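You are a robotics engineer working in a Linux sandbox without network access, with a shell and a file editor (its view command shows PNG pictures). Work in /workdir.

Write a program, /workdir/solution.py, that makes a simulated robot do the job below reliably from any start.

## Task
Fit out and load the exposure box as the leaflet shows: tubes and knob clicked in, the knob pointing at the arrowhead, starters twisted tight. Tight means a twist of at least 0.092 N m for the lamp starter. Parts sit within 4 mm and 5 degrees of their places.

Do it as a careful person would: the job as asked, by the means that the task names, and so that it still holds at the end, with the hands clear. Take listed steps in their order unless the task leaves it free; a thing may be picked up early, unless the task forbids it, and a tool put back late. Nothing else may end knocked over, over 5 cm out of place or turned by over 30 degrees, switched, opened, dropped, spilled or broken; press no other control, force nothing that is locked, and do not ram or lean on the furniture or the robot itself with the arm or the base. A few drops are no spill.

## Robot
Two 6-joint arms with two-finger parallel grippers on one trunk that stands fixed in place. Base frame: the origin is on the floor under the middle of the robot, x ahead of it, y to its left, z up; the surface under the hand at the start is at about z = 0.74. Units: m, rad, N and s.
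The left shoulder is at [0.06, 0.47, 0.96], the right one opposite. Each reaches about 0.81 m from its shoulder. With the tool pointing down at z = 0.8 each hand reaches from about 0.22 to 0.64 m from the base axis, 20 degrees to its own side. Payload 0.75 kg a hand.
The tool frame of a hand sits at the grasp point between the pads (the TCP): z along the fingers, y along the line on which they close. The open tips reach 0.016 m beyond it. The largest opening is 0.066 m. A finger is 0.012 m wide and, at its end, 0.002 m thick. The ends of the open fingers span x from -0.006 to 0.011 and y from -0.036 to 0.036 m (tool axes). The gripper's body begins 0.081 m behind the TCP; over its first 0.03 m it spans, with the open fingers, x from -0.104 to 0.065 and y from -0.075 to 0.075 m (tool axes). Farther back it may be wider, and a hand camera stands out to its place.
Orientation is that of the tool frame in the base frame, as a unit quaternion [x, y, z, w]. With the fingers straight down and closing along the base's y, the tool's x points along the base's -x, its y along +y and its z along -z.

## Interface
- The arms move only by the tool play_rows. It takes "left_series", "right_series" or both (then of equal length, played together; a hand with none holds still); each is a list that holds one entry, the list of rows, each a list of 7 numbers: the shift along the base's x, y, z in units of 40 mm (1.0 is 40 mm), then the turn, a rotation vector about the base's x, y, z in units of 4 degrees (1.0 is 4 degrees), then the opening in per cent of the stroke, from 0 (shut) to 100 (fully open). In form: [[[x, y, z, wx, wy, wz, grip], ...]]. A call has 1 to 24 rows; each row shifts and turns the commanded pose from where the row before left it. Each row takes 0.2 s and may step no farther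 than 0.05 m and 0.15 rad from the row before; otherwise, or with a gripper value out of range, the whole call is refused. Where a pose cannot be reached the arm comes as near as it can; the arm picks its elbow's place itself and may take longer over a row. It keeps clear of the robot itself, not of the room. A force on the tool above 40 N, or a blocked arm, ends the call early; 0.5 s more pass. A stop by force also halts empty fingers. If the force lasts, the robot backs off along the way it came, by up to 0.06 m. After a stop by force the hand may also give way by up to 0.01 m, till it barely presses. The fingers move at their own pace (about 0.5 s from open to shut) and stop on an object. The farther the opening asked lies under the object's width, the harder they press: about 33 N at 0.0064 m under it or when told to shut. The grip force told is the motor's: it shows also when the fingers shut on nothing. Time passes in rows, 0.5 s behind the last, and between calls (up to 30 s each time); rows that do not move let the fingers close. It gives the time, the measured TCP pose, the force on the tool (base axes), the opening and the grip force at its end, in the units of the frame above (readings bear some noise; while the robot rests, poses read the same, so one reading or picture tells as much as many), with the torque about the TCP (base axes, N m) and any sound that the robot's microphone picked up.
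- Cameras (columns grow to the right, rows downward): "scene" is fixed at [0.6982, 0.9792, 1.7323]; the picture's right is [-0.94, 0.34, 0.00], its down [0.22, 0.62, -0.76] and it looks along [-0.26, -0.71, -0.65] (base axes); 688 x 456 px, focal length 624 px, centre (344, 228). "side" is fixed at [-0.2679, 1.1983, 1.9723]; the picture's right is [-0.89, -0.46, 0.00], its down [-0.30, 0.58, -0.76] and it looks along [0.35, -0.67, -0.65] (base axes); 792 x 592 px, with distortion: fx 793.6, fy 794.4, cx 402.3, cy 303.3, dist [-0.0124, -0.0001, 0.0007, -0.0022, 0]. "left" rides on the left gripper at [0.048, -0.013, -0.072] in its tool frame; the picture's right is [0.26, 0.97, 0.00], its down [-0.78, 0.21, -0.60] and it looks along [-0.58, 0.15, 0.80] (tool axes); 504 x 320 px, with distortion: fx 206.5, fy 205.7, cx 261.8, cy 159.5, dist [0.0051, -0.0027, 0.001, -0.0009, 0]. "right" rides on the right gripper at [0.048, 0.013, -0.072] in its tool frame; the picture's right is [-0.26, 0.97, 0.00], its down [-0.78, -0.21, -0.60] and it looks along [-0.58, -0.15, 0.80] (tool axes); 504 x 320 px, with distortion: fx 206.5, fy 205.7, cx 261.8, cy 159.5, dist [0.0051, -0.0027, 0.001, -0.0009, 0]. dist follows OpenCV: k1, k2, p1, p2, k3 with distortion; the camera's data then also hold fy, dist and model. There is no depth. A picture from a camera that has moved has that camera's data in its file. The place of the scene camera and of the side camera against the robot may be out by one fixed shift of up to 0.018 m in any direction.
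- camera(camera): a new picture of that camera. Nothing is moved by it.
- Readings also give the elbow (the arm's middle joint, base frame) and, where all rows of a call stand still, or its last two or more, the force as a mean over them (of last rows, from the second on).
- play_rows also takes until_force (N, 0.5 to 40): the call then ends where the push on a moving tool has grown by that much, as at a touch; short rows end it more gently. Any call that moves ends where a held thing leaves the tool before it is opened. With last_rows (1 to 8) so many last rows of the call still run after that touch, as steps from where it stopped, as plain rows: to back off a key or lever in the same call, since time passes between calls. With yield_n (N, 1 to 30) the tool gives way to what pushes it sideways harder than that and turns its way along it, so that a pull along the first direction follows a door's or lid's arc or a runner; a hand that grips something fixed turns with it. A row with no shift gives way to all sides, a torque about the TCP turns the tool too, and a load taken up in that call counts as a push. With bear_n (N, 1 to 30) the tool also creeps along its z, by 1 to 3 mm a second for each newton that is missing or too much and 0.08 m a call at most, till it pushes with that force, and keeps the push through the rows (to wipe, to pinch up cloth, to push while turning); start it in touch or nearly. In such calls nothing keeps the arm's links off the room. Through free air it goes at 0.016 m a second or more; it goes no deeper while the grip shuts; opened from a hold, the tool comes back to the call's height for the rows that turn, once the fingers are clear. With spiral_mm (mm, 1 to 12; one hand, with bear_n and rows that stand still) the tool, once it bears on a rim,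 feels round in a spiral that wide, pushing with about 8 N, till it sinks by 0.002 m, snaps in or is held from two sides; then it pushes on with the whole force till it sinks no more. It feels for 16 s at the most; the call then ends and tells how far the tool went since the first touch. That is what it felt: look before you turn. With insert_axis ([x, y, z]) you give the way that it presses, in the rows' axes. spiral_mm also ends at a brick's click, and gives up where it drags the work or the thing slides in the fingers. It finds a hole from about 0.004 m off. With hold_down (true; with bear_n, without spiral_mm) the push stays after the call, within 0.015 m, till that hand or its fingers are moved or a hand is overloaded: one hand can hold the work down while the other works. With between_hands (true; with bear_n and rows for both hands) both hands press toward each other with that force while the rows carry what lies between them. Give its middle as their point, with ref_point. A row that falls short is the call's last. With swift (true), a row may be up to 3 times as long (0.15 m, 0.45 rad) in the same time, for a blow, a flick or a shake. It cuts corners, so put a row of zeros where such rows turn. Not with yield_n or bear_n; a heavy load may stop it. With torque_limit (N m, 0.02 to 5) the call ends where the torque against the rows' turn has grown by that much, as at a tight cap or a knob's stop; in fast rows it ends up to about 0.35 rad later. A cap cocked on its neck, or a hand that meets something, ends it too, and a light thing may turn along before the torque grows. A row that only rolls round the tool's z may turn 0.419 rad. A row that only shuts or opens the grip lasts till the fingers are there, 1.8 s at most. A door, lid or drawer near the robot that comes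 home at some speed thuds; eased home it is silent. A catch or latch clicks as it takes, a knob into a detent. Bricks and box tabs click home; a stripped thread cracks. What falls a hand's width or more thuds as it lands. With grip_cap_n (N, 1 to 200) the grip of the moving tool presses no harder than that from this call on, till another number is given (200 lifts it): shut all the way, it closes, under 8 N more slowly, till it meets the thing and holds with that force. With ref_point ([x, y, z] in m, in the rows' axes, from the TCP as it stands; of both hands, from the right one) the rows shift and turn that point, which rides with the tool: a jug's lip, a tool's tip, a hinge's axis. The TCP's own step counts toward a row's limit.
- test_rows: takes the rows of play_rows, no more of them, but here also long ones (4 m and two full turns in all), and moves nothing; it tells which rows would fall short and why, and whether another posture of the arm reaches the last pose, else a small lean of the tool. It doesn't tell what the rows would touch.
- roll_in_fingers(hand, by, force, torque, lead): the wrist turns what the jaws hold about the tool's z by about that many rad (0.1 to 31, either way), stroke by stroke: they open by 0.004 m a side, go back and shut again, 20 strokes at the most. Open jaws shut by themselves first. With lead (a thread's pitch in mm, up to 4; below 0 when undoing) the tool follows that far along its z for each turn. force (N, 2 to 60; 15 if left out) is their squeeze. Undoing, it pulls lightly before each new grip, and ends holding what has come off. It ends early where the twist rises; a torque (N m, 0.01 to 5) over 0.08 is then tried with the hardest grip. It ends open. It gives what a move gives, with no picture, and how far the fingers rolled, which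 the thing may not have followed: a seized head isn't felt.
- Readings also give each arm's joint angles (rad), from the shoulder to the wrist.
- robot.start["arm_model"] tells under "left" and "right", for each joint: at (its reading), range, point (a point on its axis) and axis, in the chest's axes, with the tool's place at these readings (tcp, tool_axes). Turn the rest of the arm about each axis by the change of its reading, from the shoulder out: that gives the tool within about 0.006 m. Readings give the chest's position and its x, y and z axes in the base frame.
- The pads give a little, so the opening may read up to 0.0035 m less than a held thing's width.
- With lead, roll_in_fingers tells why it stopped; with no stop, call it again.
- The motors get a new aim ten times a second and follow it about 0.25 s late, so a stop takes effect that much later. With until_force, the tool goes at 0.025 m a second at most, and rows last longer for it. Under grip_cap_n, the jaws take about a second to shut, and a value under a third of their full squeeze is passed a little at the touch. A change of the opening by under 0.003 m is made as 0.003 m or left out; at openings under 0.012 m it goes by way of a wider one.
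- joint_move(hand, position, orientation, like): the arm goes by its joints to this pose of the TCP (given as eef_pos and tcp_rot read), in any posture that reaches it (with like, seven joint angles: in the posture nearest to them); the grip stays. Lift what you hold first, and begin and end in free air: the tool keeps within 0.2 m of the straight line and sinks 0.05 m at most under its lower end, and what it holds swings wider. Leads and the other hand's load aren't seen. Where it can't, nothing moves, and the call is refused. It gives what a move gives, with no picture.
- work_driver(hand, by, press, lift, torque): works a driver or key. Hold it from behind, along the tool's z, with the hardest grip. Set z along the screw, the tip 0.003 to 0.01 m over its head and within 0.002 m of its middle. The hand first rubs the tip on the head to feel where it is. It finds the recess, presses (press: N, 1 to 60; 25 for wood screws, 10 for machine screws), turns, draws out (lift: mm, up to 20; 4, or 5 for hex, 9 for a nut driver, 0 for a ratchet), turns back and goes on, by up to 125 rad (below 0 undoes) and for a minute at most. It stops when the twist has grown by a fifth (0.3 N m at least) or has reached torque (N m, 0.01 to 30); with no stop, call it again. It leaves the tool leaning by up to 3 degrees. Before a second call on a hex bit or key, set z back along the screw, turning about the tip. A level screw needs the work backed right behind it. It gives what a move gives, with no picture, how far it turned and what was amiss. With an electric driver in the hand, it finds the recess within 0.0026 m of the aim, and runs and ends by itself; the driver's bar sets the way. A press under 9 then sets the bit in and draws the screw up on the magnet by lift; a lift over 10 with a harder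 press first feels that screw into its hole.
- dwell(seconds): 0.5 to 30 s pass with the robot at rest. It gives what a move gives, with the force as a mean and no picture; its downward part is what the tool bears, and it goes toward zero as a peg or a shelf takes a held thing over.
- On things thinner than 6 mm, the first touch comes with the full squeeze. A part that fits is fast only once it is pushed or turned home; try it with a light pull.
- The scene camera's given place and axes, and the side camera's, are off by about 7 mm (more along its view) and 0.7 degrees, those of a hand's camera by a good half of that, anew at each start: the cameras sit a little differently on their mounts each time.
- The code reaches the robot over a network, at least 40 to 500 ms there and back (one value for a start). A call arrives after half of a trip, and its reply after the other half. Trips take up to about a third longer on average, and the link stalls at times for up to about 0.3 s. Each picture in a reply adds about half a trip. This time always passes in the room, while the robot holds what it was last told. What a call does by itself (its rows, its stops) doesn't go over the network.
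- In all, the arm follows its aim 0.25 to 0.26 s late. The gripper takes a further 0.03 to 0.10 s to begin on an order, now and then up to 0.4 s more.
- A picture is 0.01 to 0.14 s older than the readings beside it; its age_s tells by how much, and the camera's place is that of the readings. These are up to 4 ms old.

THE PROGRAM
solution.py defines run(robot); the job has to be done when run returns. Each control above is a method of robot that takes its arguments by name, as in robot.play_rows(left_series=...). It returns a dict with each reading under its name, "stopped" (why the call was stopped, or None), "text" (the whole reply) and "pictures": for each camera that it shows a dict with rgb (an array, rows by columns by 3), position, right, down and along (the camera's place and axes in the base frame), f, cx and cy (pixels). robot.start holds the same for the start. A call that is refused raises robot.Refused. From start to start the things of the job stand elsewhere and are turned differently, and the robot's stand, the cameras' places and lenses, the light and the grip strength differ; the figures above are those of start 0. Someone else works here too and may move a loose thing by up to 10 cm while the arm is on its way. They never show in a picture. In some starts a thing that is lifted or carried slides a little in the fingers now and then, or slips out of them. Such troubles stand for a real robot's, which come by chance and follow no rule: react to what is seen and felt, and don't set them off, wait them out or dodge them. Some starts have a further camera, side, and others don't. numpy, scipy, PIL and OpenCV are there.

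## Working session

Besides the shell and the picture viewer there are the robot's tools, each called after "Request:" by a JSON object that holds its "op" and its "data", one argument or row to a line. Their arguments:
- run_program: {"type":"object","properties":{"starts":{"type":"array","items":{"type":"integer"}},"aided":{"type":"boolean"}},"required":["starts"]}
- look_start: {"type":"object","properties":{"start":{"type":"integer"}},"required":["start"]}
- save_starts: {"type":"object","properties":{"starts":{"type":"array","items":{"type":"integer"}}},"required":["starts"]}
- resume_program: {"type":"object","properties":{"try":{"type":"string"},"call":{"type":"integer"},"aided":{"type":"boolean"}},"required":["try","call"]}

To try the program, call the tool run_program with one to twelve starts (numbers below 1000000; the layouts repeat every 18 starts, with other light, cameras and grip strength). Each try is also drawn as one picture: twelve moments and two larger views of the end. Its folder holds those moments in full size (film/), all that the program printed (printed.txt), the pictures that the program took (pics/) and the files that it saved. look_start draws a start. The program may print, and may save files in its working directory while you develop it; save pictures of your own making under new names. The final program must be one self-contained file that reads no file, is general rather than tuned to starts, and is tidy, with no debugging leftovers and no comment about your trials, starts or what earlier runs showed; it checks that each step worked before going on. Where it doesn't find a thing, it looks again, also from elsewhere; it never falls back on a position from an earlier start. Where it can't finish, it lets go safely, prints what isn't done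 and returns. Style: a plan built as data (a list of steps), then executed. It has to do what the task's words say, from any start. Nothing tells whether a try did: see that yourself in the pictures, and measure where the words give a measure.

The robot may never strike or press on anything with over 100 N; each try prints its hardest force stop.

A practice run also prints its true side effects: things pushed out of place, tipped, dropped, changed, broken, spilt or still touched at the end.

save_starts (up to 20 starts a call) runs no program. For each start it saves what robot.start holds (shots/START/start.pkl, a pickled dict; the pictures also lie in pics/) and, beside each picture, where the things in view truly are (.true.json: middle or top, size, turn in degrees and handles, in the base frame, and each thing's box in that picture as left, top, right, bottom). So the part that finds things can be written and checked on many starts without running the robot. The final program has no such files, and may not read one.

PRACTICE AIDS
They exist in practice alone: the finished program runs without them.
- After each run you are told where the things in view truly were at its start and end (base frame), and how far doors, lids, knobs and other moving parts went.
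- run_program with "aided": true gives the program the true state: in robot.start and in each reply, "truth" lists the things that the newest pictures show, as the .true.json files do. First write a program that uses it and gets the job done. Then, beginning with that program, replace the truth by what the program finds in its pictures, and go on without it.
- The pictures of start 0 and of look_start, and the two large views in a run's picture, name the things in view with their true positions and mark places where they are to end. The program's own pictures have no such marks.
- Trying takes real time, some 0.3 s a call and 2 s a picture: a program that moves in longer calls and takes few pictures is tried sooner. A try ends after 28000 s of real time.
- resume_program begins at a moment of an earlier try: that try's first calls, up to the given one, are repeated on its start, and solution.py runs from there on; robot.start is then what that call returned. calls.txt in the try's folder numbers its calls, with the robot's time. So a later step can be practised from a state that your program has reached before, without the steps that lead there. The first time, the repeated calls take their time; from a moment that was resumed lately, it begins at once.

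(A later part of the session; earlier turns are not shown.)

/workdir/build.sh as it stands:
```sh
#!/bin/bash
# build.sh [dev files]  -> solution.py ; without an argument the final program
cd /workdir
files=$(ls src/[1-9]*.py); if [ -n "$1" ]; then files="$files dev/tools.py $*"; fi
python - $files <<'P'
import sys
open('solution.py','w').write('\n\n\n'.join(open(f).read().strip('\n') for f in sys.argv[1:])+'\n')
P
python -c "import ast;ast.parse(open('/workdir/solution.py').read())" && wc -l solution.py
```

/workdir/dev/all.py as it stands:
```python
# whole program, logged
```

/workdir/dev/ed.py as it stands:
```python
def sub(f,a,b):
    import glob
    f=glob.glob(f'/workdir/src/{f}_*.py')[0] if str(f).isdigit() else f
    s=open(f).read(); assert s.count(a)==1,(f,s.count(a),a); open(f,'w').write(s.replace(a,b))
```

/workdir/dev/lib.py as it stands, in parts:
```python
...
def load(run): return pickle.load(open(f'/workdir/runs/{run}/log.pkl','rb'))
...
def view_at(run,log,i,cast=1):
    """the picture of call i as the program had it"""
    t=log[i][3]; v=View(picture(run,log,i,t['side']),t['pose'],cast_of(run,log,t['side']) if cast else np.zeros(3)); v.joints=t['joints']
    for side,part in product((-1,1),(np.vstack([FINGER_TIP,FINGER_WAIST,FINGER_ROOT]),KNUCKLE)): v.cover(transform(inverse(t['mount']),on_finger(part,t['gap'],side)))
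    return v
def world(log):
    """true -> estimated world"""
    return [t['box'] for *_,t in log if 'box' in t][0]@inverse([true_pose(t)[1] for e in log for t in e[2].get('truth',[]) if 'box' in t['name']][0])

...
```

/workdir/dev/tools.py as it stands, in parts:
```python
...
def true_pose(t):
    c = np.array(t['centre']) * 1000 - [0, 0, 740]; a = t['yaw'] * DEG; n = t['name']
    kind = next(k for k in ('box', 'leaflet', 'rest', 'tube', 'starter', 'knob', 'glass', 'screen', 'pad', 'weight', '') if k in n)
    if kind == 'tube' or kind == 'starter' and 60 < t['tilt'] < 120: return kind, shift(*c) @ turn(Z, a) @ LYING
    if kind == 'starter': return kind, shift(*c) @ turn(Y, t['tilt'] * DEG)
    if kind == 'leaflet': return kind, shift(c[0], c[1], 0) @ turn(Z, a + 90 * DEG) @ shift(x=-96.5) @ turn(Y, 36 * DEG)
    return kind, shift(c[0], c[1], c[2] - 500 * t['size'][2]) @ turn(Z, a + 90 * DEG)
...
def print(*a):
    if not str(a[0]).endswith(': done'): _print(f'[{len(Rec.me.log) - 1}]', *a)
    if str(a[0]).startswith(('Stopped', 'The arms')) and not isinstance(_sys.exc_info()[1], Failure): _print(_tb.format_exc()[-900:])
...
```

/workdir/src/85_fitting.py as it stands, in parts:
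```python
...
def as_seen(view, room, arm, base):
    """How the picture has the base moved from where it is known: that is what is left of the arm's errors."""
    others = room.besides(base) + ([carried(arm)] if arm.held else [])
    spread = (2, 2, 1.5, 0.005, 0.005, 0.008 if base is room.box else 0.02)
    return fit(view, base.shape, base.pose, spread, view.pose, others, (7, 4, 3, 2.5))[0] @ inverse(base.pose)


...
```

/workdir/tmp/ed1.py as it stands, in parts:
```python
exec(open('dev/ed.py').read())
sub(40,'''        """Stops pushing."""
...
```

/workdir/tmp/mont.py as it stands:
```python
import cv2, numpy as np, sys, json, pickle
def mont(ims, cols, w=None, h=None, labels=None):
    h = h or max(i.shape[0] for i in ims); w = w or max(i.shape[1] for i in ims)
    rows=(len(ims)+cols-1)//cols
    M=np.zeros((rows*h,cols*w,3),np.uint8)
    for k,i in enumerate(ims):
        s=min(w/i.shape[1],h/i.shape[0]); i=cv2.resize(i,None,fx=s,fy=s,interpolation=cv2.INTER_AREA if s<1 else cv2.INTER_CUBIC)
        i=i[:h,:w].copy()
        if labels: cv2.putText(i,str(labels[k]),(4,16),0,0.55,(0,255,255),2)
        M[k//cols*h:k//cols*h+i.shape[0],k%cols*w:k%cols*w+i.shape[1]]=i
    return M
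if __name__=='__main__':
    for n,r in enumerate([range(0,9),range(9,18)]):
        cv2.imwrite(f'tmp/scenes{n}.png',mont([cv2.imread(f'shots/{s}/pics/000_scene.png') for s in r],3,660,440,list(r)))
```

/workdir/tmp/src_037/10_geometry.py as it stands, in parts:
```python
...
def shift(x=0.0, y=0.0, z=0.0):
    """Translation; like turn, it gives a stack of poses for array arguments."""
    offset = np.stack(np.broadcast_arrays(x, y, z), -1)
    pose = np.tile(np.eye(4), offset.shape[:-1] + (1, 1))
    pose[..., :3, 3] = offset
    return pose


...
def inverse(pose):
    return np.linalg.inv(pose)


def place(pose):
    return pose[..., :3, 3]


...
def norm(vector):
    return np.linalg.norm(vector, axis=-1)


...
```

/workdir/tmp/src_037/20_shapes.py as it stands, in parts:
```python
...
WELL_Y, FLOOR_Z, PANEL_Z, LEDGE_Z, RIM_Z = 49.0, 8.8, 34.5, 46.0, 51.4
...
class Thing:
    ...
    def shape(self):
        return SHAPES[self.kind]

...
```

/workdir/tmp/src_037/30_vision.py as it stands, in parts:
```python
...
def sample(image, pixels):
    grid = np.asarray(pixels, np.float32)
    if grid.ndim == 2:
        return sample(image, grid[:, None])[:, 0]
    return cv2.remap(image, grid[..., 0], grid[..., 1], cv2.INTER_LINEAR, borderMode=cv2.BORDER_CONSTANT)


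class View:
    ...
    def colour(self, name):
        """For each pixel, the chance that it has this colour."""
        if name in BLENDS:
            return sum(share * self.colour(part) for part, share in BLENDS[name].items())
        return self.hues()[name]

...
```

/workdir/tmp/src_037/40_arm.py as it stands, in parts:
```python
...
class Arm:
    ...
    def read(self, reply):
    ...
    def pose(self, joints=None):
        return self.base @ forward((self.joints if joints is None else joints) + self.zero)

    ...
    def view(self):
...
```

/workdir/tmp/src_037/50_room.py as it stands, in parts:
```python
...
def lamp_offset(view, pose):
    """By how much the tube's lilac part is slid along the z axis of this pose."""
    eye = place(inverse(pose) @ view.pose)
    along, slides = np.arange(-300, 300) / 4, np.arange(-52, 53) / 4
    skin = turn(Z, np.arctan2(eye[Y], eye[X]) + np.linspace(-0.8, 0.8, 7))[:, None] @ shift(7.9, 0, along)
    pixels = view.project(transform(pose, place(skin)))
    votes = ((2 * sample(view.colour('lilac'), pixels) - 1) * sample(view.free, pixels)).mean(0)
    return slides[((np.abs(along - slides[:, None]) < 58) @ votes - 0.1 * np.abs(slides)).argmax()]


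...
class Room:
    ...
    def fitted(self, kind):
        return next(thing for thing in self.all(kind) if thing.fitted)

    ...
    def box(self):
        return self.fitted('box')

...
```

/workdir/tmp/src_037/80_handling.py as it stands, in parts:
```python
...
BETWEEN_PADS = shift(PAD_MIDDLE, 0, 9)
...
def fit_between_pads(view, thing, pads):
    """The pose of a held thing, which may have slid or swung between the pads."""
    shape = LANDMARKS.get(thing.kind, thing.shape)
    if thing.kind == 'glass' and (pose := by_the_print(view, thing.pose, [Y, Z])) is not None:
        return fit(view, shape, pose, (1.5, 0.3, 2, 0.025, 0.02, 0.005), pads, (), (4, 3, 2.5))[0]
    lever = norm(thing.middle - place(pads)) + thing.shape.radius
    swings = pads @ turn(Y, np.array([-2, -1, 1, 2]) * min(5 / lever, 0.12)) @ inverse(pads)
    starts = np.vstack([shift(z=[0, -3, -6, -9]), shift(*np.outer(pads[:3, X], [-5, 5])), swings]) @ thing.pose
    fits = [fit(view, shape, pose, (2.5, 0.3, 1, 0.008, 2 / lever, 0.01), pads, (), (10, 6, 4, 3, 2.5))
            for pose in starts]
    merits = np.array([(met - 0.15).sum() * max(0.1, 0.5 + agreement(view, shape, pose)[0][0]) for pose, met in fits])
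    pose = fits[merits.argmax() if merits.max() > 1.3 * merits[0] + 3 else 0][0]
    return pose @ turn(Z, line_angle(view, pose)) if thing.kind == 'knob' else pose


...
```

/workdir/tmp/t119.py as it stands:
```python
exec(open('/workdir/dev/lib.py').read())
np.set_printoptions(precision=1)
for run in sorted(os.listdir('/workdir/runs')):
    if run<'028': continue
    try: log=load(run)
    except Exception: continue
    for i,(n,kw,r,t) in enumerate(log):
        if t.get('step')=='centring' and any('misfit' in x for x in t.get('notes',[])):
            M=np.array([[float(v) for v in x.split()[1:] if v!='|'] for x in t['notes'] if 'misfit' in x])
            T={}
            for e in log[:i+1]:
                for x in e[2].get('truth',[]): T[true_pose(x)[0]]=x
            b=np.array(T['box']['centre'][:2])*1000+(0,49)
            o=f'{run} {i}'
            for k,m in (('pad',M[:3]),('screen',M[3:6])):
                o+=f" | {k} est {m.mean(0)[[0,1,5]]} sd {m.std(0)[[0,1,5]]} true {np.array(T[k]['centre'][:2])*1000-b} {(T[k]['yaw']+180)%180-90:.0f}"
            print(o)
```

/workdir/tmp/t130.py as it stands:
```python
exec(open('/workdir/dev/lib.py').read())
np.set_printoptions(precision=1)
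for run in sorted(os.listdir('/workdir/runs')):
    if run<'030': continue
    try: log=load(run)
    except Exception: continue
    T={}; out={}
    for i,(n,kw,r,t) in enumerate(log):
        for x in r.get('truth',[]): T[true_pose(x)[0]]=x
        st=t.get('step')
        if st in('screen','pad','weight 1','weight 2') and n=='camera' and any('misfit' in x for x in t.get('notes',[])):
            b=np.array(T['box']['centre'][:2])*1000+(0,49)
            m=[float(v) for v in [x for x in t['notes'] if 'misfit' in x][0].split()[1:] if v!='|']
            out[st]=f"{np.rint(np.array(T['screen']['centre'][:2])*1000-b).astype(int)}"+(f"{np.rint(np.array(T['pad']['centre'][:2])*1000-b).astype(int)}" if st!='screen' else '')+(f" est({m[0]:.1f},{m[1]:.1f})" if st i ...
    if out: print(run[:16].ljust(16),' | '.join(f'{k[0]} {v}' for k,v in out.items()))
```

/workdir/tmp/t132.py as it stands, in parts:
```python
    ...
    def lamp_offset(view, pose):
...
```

View /workdir/tmp/a.png

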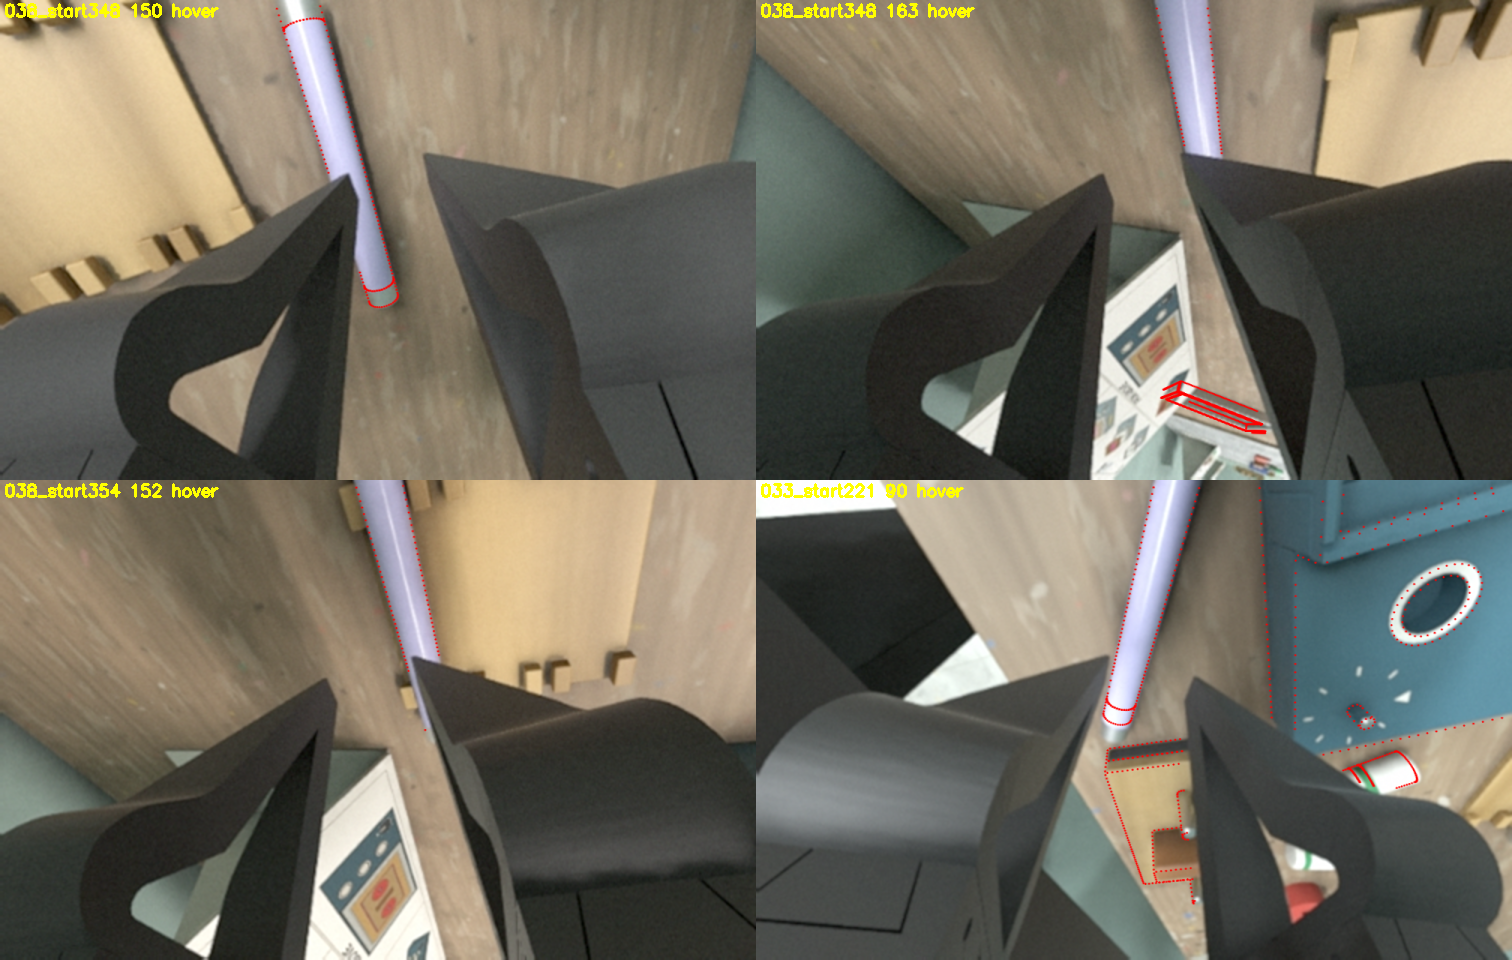

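```bash
cd /workdir && python - <<'E'
exec(open('dev/ed.py').read())
sub(50, '''    """By how much the tube's lilac part is slid along the z axis of this pose."""''',
 '''    """By how much the tube's lilac part is slid along the z axis of this pose. Glare may hide that colour."""''')
sub(50, """    votes = ((2 * sample(view.colour('lilac'), pixels) - 1) * sample(view.free, pixels)).mean(0)
""", """    lilac, telling = sample(view.colour('lilac'), pixels), sample(view.rgb, pixels).max(-1) < 250
    votes = ((lilac - telling * (1 - lilac)) * sample(view.free, pixels)).mean(0)
""")
E
cat > tmp/t133.py <<'E'
exec(open('/workdir/dev/lib.py').read())
np.set_printoptions(precision=1)
from multiprocessing import Pool
def v0(view,th,pads): return fit_between_pads(view,th,pads)
def v1(view,th,pads):
    s=lamp_offset(view,th.pose)
    return fit_between_pads(view,Thing('tube',th.pose@shift(z=s*(abs(s)>4))),pads)
def v2(view,th,pads):
    P=fit_between_pads(view,th,pads); s=lamp_offset(view,P)
    return P if abs(s)<4 else fit_between_pads(view,Thing('tube',P@shift(z=s)),pads)
V=[v0,v1,v2]; OFF=[0,-16,-8,8,16]
def job(run):
    try: log=load(run); W=world(log)
    except Exception: return []
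    out=[]; last=-9
    for i,(n,kw,r,t) in enumerate(log):
        if n=='camera' and t.get('step','').startswith('tube') and 'look_in_hand' in t['stack'] and 'lower_into' in t['stack'] and 'side' in t:
            T=[W@true_pose(x)[1] for x in r['truth'] if true_pose(x)[0]=='tube']
            if not T or i<last+12: continue
            last=i
            tool=t['pose']@inverse(t['mount']); P0=tool@t['held'][1]
            M=t.get('as_seen',np.eye(4))@min(T,key=lambda M:norm(place(M)-place(P0)))
            v=view_at(run,log,i); sg=np.sign(P0[:3,Z]@tool[:3,X]); e=[]
            for o in OFF:
                e.append([(place(f(v,Thing('tube',P0@shift(z=o*sg)),tool@BETWEEN_PADS))-place(M))@P0[:3,Z]*sg for f in V])
            out.append((run,i,e,(place(P0)-place(M))@P0[:3,Z]*sg))
    return out
R=sum(Pool(2).map(job,[r for r in sorted(os.listdir('/workdir/runs')) if r>='033']),[])
E=np.array([r[2] for r in R]); print(len(R),'prior rms',np.std([r[3] for r in R]))
for k,o in enumerate(OFF): print(o,'median',np.median(E[:,k],0),'rms',np.sqrt((E[:,k]**2).mean(0)),'>3',(abs(E[:,k])>3).sum(0),'>6',(abs(E[:,k])>6).sum(0))
for r in R:
    if np.abs(r[2][0]).max()>3: print(r[0],r[1],round(r[3],1),np.array(r[2][0]))
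E
time python tmp/t133.py
```

```text
91 prior rms 2.2739480509655494
0 median [-0.5 -0.5 -0.5] rms [2.1 1.2 1.1] >3 [3 3 2] >6 [1 0 0]
-16 median [-15.2  -1.9  -1.8] rms [15.   2.7  5.2] >3 [90 21 29] >6 [90  3 15]
-8 median [-3.5 -1.  -2.3] rms [4.7 2.7 3.9] >3 [51 12 42] >6 [17  4  9]
8 median [ 1.  -0.9  0.7] rms [4.1 2.5 2.1] >3 [19 12 11] >6 [11  5  3]
16 median [14.7  0.7  0.7] rms [15.   3.7  3.7] >3 [91  6  8] >6 [91  5  5]
037_start311 196 -3.1 [-3. -3. -3.]
038_start349 98 -2.5 [-2.8 -3.6 -2.8]
038_start349 138 18.1 [16.7  0.1  0.1]
038_start349 191 4.0 [3.4 3.4 3.4]
real	1m15.594s
user	2m26.536s
sys	0m0.378s
```

```bash
cd /workdir && python - <<'E'
exec(open('dev/ed.py').read())
sub(80, """    lever = norm(thing.middle - place(pads)) + thing.shape.radius
""", """    if thing.kind == 'tube' and abs(slide := lamp_offset(view, thing.pose)) > 4:
        thing = Thing('tube', thing.pose @ shift(z=slide))
    lever = norm(thing.middle - place(pads)) + thing.shape.radius
""")
E
cat > tmp/t134.py <<'E'
exec(open('/workdir/dev/lib.py').read())
np.set_printoptions(precision=1)
from multiprocessing import Pool
class A:
    def pose(s): return s.tool
def job(run):
    try: log=load(run); W=world(log)
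    except Exception: return []
    out=[]; T={}
    for i,(n,kw,r,t) in enumerate(log):
        for x in r.get('truth',[]): T[true_pose(x)[0]]=x
        if n=='camera' and t.get('step','')[:3] in('wei','pad') and 'look_in_hand' in t['stack'] and 'lower_into' in t['stack'] and 'as_seen' in t:
            room=Room(); room.things=[Thing(*x) for x in t['things']]
            a=A(); a.tool=t['pose']@inverse(t['mount']); a.held=Thing(t['held'][0],t['held_after']); v=view_at(run,log,i)
            k='pad' if t['step'][0]=='w' else 'screen'; base=room.fitted(k)
            B=as_seen(v,room,a,room.box); rel=inverse(B)@t['as_seen']@base.pose
            b=np.array(T['box']['centre'][:2])*1000+(0,49); tr=np.array(T[k]['centre'][:2])*1000-b
            well=place(room.box.pose@shift(y=WELL_Y))[:2]
            out.append((t['step'],place(rel)[:2]-well-tr,place(base.pose)[:2]-well-tr))
    return out
R=sum(Pool(2).map(job,[r for r in sorted(os.listdir('/workdir/runs')) if r>='030']),[])
for s in('pad','weight 1','weight 2'):
    E=np.array([r[1:] for r in R if r[0]==s]); print(s,len(E),'by box: mean',E[:,0].mean(0),'sd',E[:,0].std(0),'max',abs(E[:,0]).max(0),'| stored: mean',E[:,1].mean(0),'sd',E[:,1].std(0),'max',abs(E[:,1]).max(0))
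E
time python tmp/t134.py
```

```text
pad 48 by box: mean [-0.1  0.1] sd [0.7 0.4] max [2.4 1.2] | stored: mean [ 0.1 -0. ] sd [0.7 0.7] max [3.  1.7]
weight 1 47 by box: mean [0.3 0. ] sd [0.7 0.9] max [1.6 2. ] | stored: mean [-0.1  0.4] sd [0.6 0.9] max [2.1 2.4]
weight 2 48 by box: mean [ 0.4 -0.3] sd [0.6 1.6] max [1.6 4.6] | stored: mean [-0.5 -0.2] sd [1.  1.4] max [2.6 3.8]
real	0m13.804s
user	0m25.748s
sys	0m0.483s
```

```bash
cd /workdir && ./build.sh dev/all.py && timeout 500 python dev/mock.py 0 2>&1 | tail -5; awk 'length>120' src/*.py | head
```

```text
2109 solution.py
time 685.2000000000135 cpu 90 calls 393
```

Request:
{"op": "run_program", "data": {
  "starts": [400,404,405,406,407,409],
  "aided": true
}}

```text
start 400: the program ran to its end; ended at 1045 s after 560 calls; force stops 0; side effects: none; picture: runs/039_start400/film.png
truly, at the start (base frame, m): framed glass middle [0.597, 0.402, 0.749], turned -150.0 degrees; pink coated screen middle [0.339, 0.363, 0.754], turned -167.0 degrees; pressure pad middle [0.309, -0.197, 0.765], turned -85.0 degrees; red ring weight middle [0.33, -0.334, 0.75], turned -65.0 degrees; red ring weight middle [0.431, -0.359, 0.75], turned -107.0 degrees; lamp tube middle [0.494, -0.267, 0.753], turned -89.0 degrees; lamp starter middle [0.42, -0.144, 0.75], turned 40.0 degrees; lamp tube middle [0.53, -0.266, 0.753], turned -89.0 degrees; lamp starter middle [0.398, -0.21, 0.75], turned 73.0 degrees; lamp tube middle [0.566, -0.266, 0.753], turned -89.0 degrees; lamp starter middle [0.425, -0.271, 0.75], turned -132.0 degrees; timer knob middle [0.332, -0.452, 0.748], turned 76.0 degrees; tube rest middle [0.531, -0.266, 0.746], turned -89.0 degrees; exposure box middle [0.435,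 0.051, 0.767], turned -90.0 degrees; exposure leaflet middle [0.728, 0.049, 0.873], turned -86.0 degrees
truly, at the end (base frame, m): framed glass middle [0.435, 0.1, 0.795], turned -90.0 degrees; pink coated screen middle [0.435, 0.101, 0.805], turned 90.0 degrees; pressure pad middle [0.435, 0.1, 0.818], turned -91.0 degrees; red ring weight middle [0.436, 0.142, 0.824], turned -69.0 degrees; red ring weight middle [0.434, 0.057, 0.824], turned -159.0 degrees; lamp tube middle [0.477, 0.1, 0.762], turned -90.0 degrees; lamp starter middle [0.49, -0.042, 0.78], turned -176.0 degrees; lamp tube middle [0.435, 0.1, 0.762], turned -90.0 degrees; lamp starter middle [0.445, -0.042, 0.78], turned -157.0 degrees; lamp tube middle [0.393, 0.1, 0.762], turned -90.0 degrees; lamp starter middle [0.4, -0.042, 0.78], turned 56.0 degrees; timer knob middle [0.377, -0.083, 0.783], turned -90.0 degrees; tube rest middle [0.527, -0.267, 0.746], turned -89.0 degrees
time 1044.8 cpu 73 calls 561

start 404: the program ran to its end; ended at 927 s after 507 calls; force stops 0; side effects: none; picture: runs/039_start404/film.png
truly, at the start (base frame, m): framed glass middle [0.551, 0.42, 0.749], turned -126.0 degrees; pink coated screen middle [0.281, 0.45, 0.754], turned -89.0 degrees; pressure pad middle [0.269, -0.324, 0.765], turned -134.0 degrees; red ring weight middle [0.294, -0.5, 0.75], turned -45.0 degrees; red ring weight middle [0.314, -0.155, 0.75], turned 124.0 degrees; lamp tube middle [0.449, -0.254, 0.753], turned -89.0 degrees; lamp starter middle [0.496, -0.138, 0.75], turned 94.0 degrees; lamp tube middle [0.569, -0.221, 0.748], turned 94.0 degrees; lamp starter middle [0.406, -0.154, 0.758], turned -97.0 degrees; lamp tube middle [0.547, -0.378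, 0.748], turned 5.0 degrees; lamp starter middle [0.382, -0.325, 0.75], turned 51.0 degrees; timer knob middle [0.422, -0.419, 0.748], turned 168.0 degrees; exposure box middle [0.385, 0.051, 0.767], turned -90.0 degrees; tube rest middle [0.486, -0.253, 0.746], turned -89.0 degrees; exposure leaflet middle [0.732, 0.033, 0.873], turned -96.0 degrees
truly, at the end (base frame, m): framed glass middle [0.385, 0.1, 0.795], turned -90.0 degrees; pink coated screen middle [0.385, 0.101, 0.805], turned 90.0 degrees; pressure pad middle [0.386, 0.101, 0.818], turned 90.0 degrees; red ring weight middle [0.385, 0.059, 0.824], turned -125.0 degrees; red ring weight middle [0.386, 0.144, 0.824], turned 7.0 degrees; lamp tube middle [0.385, 0.1, 0.762], turned 90.0 degrees; lamp starter middle [0.44, -0.042, 0.78], turned -85.0 degrees; lamp tube middle [0.427, 0.1, 0.762], turned 90.0 degrees; lamp starter middle [0.395, -0.042, 0.78], turned 159.0 degrees; lamp tube middle [0.343, 0.1, 0.762], turned -90.0 degrees; lamp starter middle [0.35, -0.042, 0.78], turned -144.0 degrees; timer knob middle [0.327, -0.083, 0.783], turned -91.0 degrees; tube rest middle [0.486, -0.253, 0.746], turned -89.0 degrees
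[373] screen, attempt 1: the screen is 3.8 mm and 0.9 degrees off
time 926.7 cpu 66 calls 508

start 405: the program ran to its end; ended at 898 s after 495 calls; force stops 0; side effects: none; picture: runs/039_start405/film.png
truly, at the start (base frame, m): framed glass middle [0.571, 0.321, 0.749], turned 144.0 degrees; pink coated screen middle [0.335, 0.23, 0.754], turned -70.0 degrees; pressure pad middle [0.255, -0.338, 0.765], turned -83.0 degrees; red ring weight middle [0.287, -0.533, 0.75], turned -75.0 degrees; red ring weight middle [0.555, -0.506, 0.75], turned 139.0 degrees; lamp tube middle [0.431, -0.303, 0.753], turned -95.0 degrees; lamp starter middle [0.262, -0.2, 0.75], turned -80.0 degrees; lamp tube middle [0.467, -0.306, 0.753], turned -95.0 degrees; lamp starter middle [0.344, -0.274, 0.75], turned -167.0 degrees; lamp tube middle [0.503, -0.309, 0.753], turned -95.0 degrees; lamp starter middle [0.366, -0.369, 0.75], turned -102.0 degrees; timer knob middle [0.449, -0.418, 0.748], turned -163.0 degrees; exposure box middle [0.385, -0.049, 0.767], turned -90.0 degrees; tube rest middle [0.467, -0.306, 0.746], turned -95.0 degrees; exposure leaflet middle [0.656, -0.05, 0.873], turned -92.0 degrees
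truly, at the end (base frame, m): framed glass middle [0.385, 0.0, 0.795], turned -90.0 degrees; pink coated screen middle [0.385, 0.001, 0.805], turned -90.0 degrees; pressure pad middle [0.386, 0.0, 0.818], turned -90.0 degrees; red ring weight middle [0.387, -0.041, 0.824], turned -8.0 degrees; red ring weight middle [0.387, 0.042, 0.824], turned -164.0 degrees; lamp tube middle [0.427, 0.0, 0.762], turned -90.0 degrees; lamp starter middle [0.395, -0.142, 0.78], turned -179.0 degrees; lamp tube middle [0.385, 0.0, 0.762], turned -90.0 degrees; lamp starter middle [0.44, -0.142, 0.78], turned -176.0 degrees; lamp tube middle [0.343, 0.0, 0.762], turned -90.0 degrees; lamp starter middle [0.35, -0.142, 0.78], turned -178.0 degrees; timer knob middle [0.327, -0.183, 0.783], turned -90.0 degrees; tube rest middle [0.466, -0.306, 0.746], turned -95.0 degrees
time 897.6 cpu 67 calls 496

start 406: the program ran to its end; ended at 972 s after 461 calls; force stops 0; side effects: none; picture: runs/039_start406/film.png
truly, at the start (base frame, m): framed glass middle [0.557, 0.468, 0.749], turned -117.0 degrees; pink coated screen middle [0.334, 0.392, 0.754], turned -71.0 degrees; pressure pad middle [0.295, -0.228, 0.765], turned -90.0 degrees; red ring weight middle [0.32, -0.407, 0.75], turned 51.0 degrees; red ring weight middle [0.284, -0.022, 0.75], turned -174.0 degrees; lamp tube middle [0.474, -0.252, 0.748], turned -87.0 degrees; lamp starter middle [0.529, -0.196, 0.758], turned -106.0 degrees; lamp tube middle [0.632, -0.235, 0.753], turned -78.0 degrees; lamp starter middle [0.405, -0.178, 0.758], turned -79.0 degrees; lamp tube middle [0.667, -0.227, 0.753], turned -78.0 degrees; lamp starter middle [0.382, -0.322, 0.75], turned -112.0 degrees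; timer knob middle [0.272, -0.343, 0.748], turned -83.0 degrees; exposure box middle [0.435, 0.051, 0.767], turned -90.0 degrees; tube rest middle [0.632, -0.235, 0.746], turned -78.0 degrees
truly, at the end (base frame, m): framed glass middle [0.434, 0.099, 0.795], turned -90.0 degrees; pink coated screen middle [0.434, 0.101, 0.805], turned -91.0 degrees; pressure pad middle [0.434, 0.1, 0.818], turned 89.0 degrees; red ring weight middle [0.433, 0.057, 0.824], turned -66.0 degrees; red ring weight middle [0.434, 0.141, 0.824], turned 156.0 degrees; lamp tube middle [0.477, 0.1, 0.762], turned 90.0 degrees; lamp starter middle [0.49, -0.042, 0.78], turned 176.0 degrees; lamp tube middle [0.435, 0.1, 0.762], turned 90.0 degrees; lamp starter middle [0.445, -0.042, 0.78], turned -171.0 degrees; lamp starter middle [0.4, -0.042, 0.78], turned -177.0 degrees; timer knob middle [0.377, -0.083, 0.783], turned -90.0 degrees
time 971.5 cpu 56 calls 462

start 407: the program ran to its end; ended at 1014 s after 548 calls; force stops 0; side effects: none; picture: runs/039_start407/film.png
truly, at the start (base frame, m): framed glass middle [0.66, 0.432, 0.749], turned 13.0 degrees; pink coated screen middle [0.417, 0.383, 0.754], turned -75.0 degrees; pressure pad middle [0.353, -0.217, 0.765], turned -2.0 degrees; red ring weight middle [0.326, -0.421, 0.75], turned 73.0 degrees; red ring weight middle [0.461, -0.309, 0.75], turned -157.0 degrees; lamp tube middle [0.55, -0.211, 0.753], turned -100.0 degrees; lamp starter middle [0.424, -0.123, 0.75], turned 28.0 degrees; lamp tube middle [0.585, -0.217, 0.753], turned -100.0 degrees; lamp starter middle [0.545, -0.106, 0.75], turned -171.0 degrees; lamp tube middle [0.621, -0.223, 0.753], turned -100.0 degrees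; lamp starter middle [0.449, -0.194, 0.758], turned -88.0 degrees; timer knob middle [0.344, -0.319, 0.748], turned 178.0 degrees; exposure box middle [0.485, 0.101, 0.767], turned -90.0 degrees; tube rest middle [0.586, -0.217, 0.746], turned -100.0 degrees
truly, at the end (base frame, m): framed glass middle [0.485, 0.151, 0.795], turned -90.0 degrees; pink coated screen middle [0.484, 0.152, 0.805], turned -90.0 degrees; pressure pad middle [0.486, 0.151, 0.818], turned -90.0 degrees; red ring weight middle [0.485, 0.192, 0.824], turned 118.0 degrees; red ring weight middle [0.485, 0.108, 0.824], turned -122.0 degrees; lamp tube middle [0.527, 0.151, 0.762], turned -90.0 degrees; lamp starter middle [0.494, 0.009, 0.78], turned 176.0 degrees; lamp tube middle [0.485, 0.151, 0.762], turned -90.0 degrees; lamp starter middle [0.539, 0.009, 0.78], turned -131.0 degrees; lamp tube middle [0.443, 0.151, 0.762], turned -90.0 degrees; lamp starter middle [0.449, 0.009, 0.78], turned -175.0 degrees; timer knob middle [0.426, -0.032, 0.783], turned -90.0 degrees
time 1013.9 cpu 68 calls 549

start 409: the program ran to its end; ended at 1178 s after 569 calls; force stops 0; side effects: none; picture: runs/039_start409/film.png
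truly, at the start (base frame, m): framed glass middle [0.651, 0.489, 0.749], turned 70.0 degrees; pink coated screen middle [0.426, 0.483, 0.754], turned -103.0 degrees; pressure pad middle [0.287, -0.179, 0.765], turned 83.0 degrees; red ring weight middle [0.274, -0.045, 0.75], turned 55.0 degrees; red ring weight middle [0.27, -0.313, 0.75], turned -101.0 degrees; lamp tube middle [0.498, -0.2, 0.753], turned -90.0 degrees; lamp starter middle [0.428, -0.106, 0.75], turned 155.0 degrees; lamp tube middle [0.534, -0.2, 0.753], turned -90.0 degrees; lamp starter middle [0.418, -0.188, 0.75], turned -179.0 degrees; lamp tube middle [0.631, -0.243, 0.748], turned 75.0 degrees; lamp starter middle [0.398, -0.251, 0.75], turned 135.0 degrees; timer knob middle [0.339, -0.316, 0.748], turned 22.0 degrees; exposure box middle [0.435, 0.101, 0.767], turned -90.0 degrees; tube rest middle [0.535, -0.2, 0.746], turned -90.0 degrees
truly, at the end (base frame, m): framed glass middle [0.434, 0.15, 0.795], turned -90.0 degrees; pink coated screen middle [0.435, 0.149, 0.805], turned 90.0 degrees; pressure pad middle [0.435, 0.15, 0.818], turned 89.0 degrees; red ring weight middle [0.436, 0.192, 0.824], turned 52.0 degrees; red ring weight middle [0.435, 0.108, 0.824], turned -82.0 degrees; lamp tube middle [0.477, 0.149, 0.762], turned 90.0 degrees; lamp starter middle [0.489, 0.007, 0.78], turned 69.0 degrees; lamp tube middle [0.435, 0.149, 0.762], turned -90.0 degrees; lamp starter middle [0.444, 0.007, 0.78], turned -176.0 degrees; lamp tube middle [0.393, 0.149, 0.762], turned -90.0 degrees; lamp starter middle [0.399, 0.007, 0.78], turned -179.0 degrees; timer knob middle [0.376, -0.034, 0.783], turned -90.0 degrees
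[79] tube 1, attempt 1: the fingers did not shut on the tube
time 1177.3 cpu 78 calls 570
```

```bash
cd /workdir; python - <<'E'
exec(open('/workdir/dev/lib.py').read())
log=load('039_start406')
for i in range(len(log)-1,0,-1):
    T=[x['centre'] for x in log[i][2].get('truth',[]) if 'tube' in x['name'] and 'rest' not in x['name']]
    if len(T)==3: print(i,log[i][3].get('step'),T); break
E
python dev/tr.py 039_start404 355 373 | cut -c1-200;  python dev/tr.py 039_start409 72 92 | cut -c1-200; python tmp/t130.py | tail -6; python tmp/t119.py | grep ^039
```

```text
461 centring [[0.477, 0.1, 0.762], [0.435, 0.1, 0.762], [0.393, 0.1, 0.762]]
355 l lift_out>glide (331.0,449.5,56.5) err(-1.2,-0.6,-0.8) F(-2,-1,-10) g17.5 held(276.2,446.0,25.6) true(274.6,446.3,24.0) 0 yaw1/2
357 l lower_into>travel (325.3,91.5,118.8) err(-1.7,-2.8,1.3)
358 l lower_into>glide (326.3,93.5,101.5) err(-0.7,-0.8,0.0) F(2,-2,3) g17.5 held(381.1,95.7,70.5) true(380.6,96.3,56.0) 2 yaw-179/-180
359 l lower_into>look_in_hand seen(-0.0,-0.8,0.8) inhand(2.3,0.0,9.2)(-0.1,0.5,0.0) est-true(0.7,1.6,5.3) tilt2.0
360 l settle>glide (327.3,91.8,112.4) err(0.2,0.2,1.8) F(1,-2,-5) g17.5 held(381.8,95.5,71.5) true(381.6,93.3,67.0) 3 yaw180/180
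361 l sinks_in>glide (327.6,91.2,100.0) err(0.5,-0.4,-0.6) F(1,-2,4) g17.5 held(381.9,95.2,59.0) true(381.6,93.3,54.0) 3 yaw180/-180
362 l sinks_in>glide (327.6,91.3,93.1) err(0.5,-0.3,-0.5) F(0,-2,4) g17.5 held(381.9,95.4,52.1) true(382.6,93.3,51.0) 0 yaw180/-180
363 l sinks_in>glide (328.1,90.6,93.1) err(1.0,-1.0,2.0) F(1,-2,12) g17.3 held(382.5,94.5,52.3) true(382.6,93.3,51.0) 0 yaw180/-180
364 l centre_in>glide (328.0,91.1,94.4) err(-0.1,0.4,-0.7) F(-2,3,-7) g17.3 held(382.3,95.1,53.4) true(382.6,93.3,53.0) 0 yaw180/-180
365 l settle>nudge (328.4,90.4,95.8) err(1.0,-1.0,1.4) F(1,-2,-2) g17.3 held(382.8,94.4,54.9) true(382.6,93.3,53.0) 0 yaw180/-180
366 l settle>nudge (328.0,91.0,95.3) err(0.6,-0.3,-0.5) F(3,-4,-2) g17.3 held(382.3,95.0,54.4) true(382.6,93.3,53.0) 0 yaw180/-180
367 l settle>nudge (326.6,92.7,95.3) err(-0.8,1.3,0.0) F(-1,2,-3) g17.3 held(380.6,96.7,54.0) true(380.6,94.3,53.0) 1 yaw180/180
368 l settle>nudge (327.7,90.5,95.8) err(0.5,-0.9,0.5) F(2,-1,-1) g17.3 held(382.0,94.4,54.8) true(381.6,93.3,53.0) 0 yaw180/-180
369 l settle>nudge (327.1,90.8,95.3) err(-0.3,-0.5,-0.5) F(1,-2,-3) g17.3 held(381.2,94.9,54.1) true(381.6,93.3,53.0) 0 yaw180/-180
370 l centre_in>let_go>grip (326.1,92.2,95.8) F(-5,5,-2) g26.2 held(380.0,96.6,54.3) true(381.6,93.3,51.0) 0 yaw180/-180
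371 l let_go>glide (325.8,92.7,146.4) err(-0.2,0.5,0.6) F(-1,2,-6) g26.2
372 l look>travel (362.5,69.6,188.9) err(0.5,1.3,-0.3)
373 l look seen(0.1,0.1,0.4) misfit -1.0 -3.5 -1.3 | -0.7 0.1 0.6 SETBACK the screen is 3.8 mm and 0.9 degrees off
72 l look>travel (271.2,62.7,222.6) err(-1.6,0.7,1.7)
73 l survey>look
74 l survey>travel (328.6,463.7,317.2) err(-0.8,-0.7,1.2) leg ('right', 0, 16, 10, ([ 501., -205.,    9.]), ([290.,  20.,   9.]), False)
75 r hover>travel (499.6,-204.0,72.3) err(0.5,-1.5,1.7)
76 r fetch>hover
77 r close_on>glide (497.8,-201.9,46.5) err(0.3,-0.6,-1.7) F(-5,-3,4) g28.1
78 r close_on>glide (495.7,-202.1,22.4) err(-1.8,-0.8,-1.9) F(-5,-4,2) g28.1
79 r fetch>close_on>grip (497.1,-202.0,23.0) F(-2,-1,7) g20.0 SETBACK the fingers did not shut on the tube
80 r clear_hands>grip (497.7,-201.6,23.6) F(-4,-3,4) g30.2
81 r clear_hands>glide (499.2,-201.0,61.2) err(1.5,0.6,-2.3) F(-0,-0,-7) g30.2
82 r look>travel (400.2,52.0,242.7) err(-0.2,-0.3,6.7)
83 r take_stock>look box 438.7 96.6
84 r look>travel (484.2,-190.1,150.6) err(1.6,-0.8,-5.0)
85 r take_stock>look leg ('right', 0, 16, 0, ([ 503., -206.,   11.]), ([290.,  20.,   9.]), False)
87 r hover>travel (504.3,-205.5,74.8) err(1.3,3.2,2.2)
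88 r fetch>hover
89 r close_on>glide (502.1,-207.2,50.3) err(-0.2,-0.2,0.7) F(-6,-2,4) g27.0
90 r close_on>glide (501.3,-207.0,24.4) err(-1.0,0.0,-1.3) F(-11,-6,4) g27.0
91 r fetch>close_on>grip (502.4,-206.7,24.4) F(-11,-6,2) g14.5
92 r lift_out>glide (501.3,-207.5,44.0) err(-1.0,-0.8,-5.4) F(0,-0,-7) g14.5 held(501.3,-204.8,33.3) true(501.0,-205.0,33.0) 9
039_start400     s [0 0] est(0.1,0.5) | p [0 0][ 0 -1] est(-0.4,-0.5) | w [0 0][ 0 -1] | w [0 1][0 0]
039_start404     s [ 1 -1] est(0.1,-1.4) | p [1 1][1 1] est(0.6,-1.4) | w [1 1][1 1] | w [0 1][1 1]
039_start405     s [0 0] est(0.2,0.4) | p [0 1][1 1] est(1.3,0.8) | w [1 2][2 1] | w [0 1][1 0]
039_start406     s [0 1] est(0.7,0.7) | p [0 1][0 0] est(0.2,-0.5) | w [0 1][0 0] | w [-1  1][-1  0]
039_start407     s [0 0] est(0.2,-0.2) | p [1 0][1 0] est(0.7,-0.2) | w [0 1][1 0] | w [0 1][2 0]
039_start409     s [0 0] est(-0.0,-0.8) | p [1 0][1 1] est(0.2,-0.3) | w [1 0][1 0] | w [1 0][1 1]
039_start400 557 | pad est [ 0.4  0.7 -0.4] sd [0.5 0.1 0. ] true [0. 0.] -1 | screen est [0.2 1.1 0.1] sd [0.2 0.1 0.1] true [0. 1.] 0
039_start404 504 | pad est [ 1.1  1.5 -0.4] sd [0.3 0.6 0.1] true [1. 1.] 0 | screen est [ 0.2  1.2 -0.2] sd [0.2 0.4 0. ] true [0. 1.] 0
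039_start405 492 | pad est [ 1.1  1.2 -0.2] sd [0.5 0.6 0.1] true [1. 0.] 0 | screen est [ 0.4  1.2 -0. ] sd [0.5 0.5 0. ] true [0. 1.] 0
039_start406 458 | pad est [-1.2  0.7 -0.6] sd [0.4 0.1 0. ] true [-1.  0.] -1 | screen est [-1.2  1.2 -0.6] sd [0.2 0.1 0. ] true [-1.  1.] -1
039_start407 545 | pad est [ 1.   0.3 -0.3] sd [0.5 0.6 0.1] true [2. 0.] 0 | screen est [ 0.   1.6 -0.3] sd [0.9 1.2 0.1] true [0. 1.] 0
039_start409 566 | pad est [ 0.4  0.9 -0.4] sd [0.4 0.7 0.2] true [1. 1.] -1 | screen est [ 0.4  0.1 -0.1] sd [0.3 0.4 0.2] true [1. 0.] 0
```

```bash
cd /workdir && cp -r src tmp/src_039 && ./build.sh && cp solution.py tmp/solution_039.py && awk 'length>120' solution.py | wc -l; grep -n -i -E "truth|pickle|open\(|debug|todo|start [0-9]|trial" solution.py; python -m pyflakes solution.py 2>&1 | head
```

```text
2025 solution.py
0
python3.13: No module named pyflakes
```

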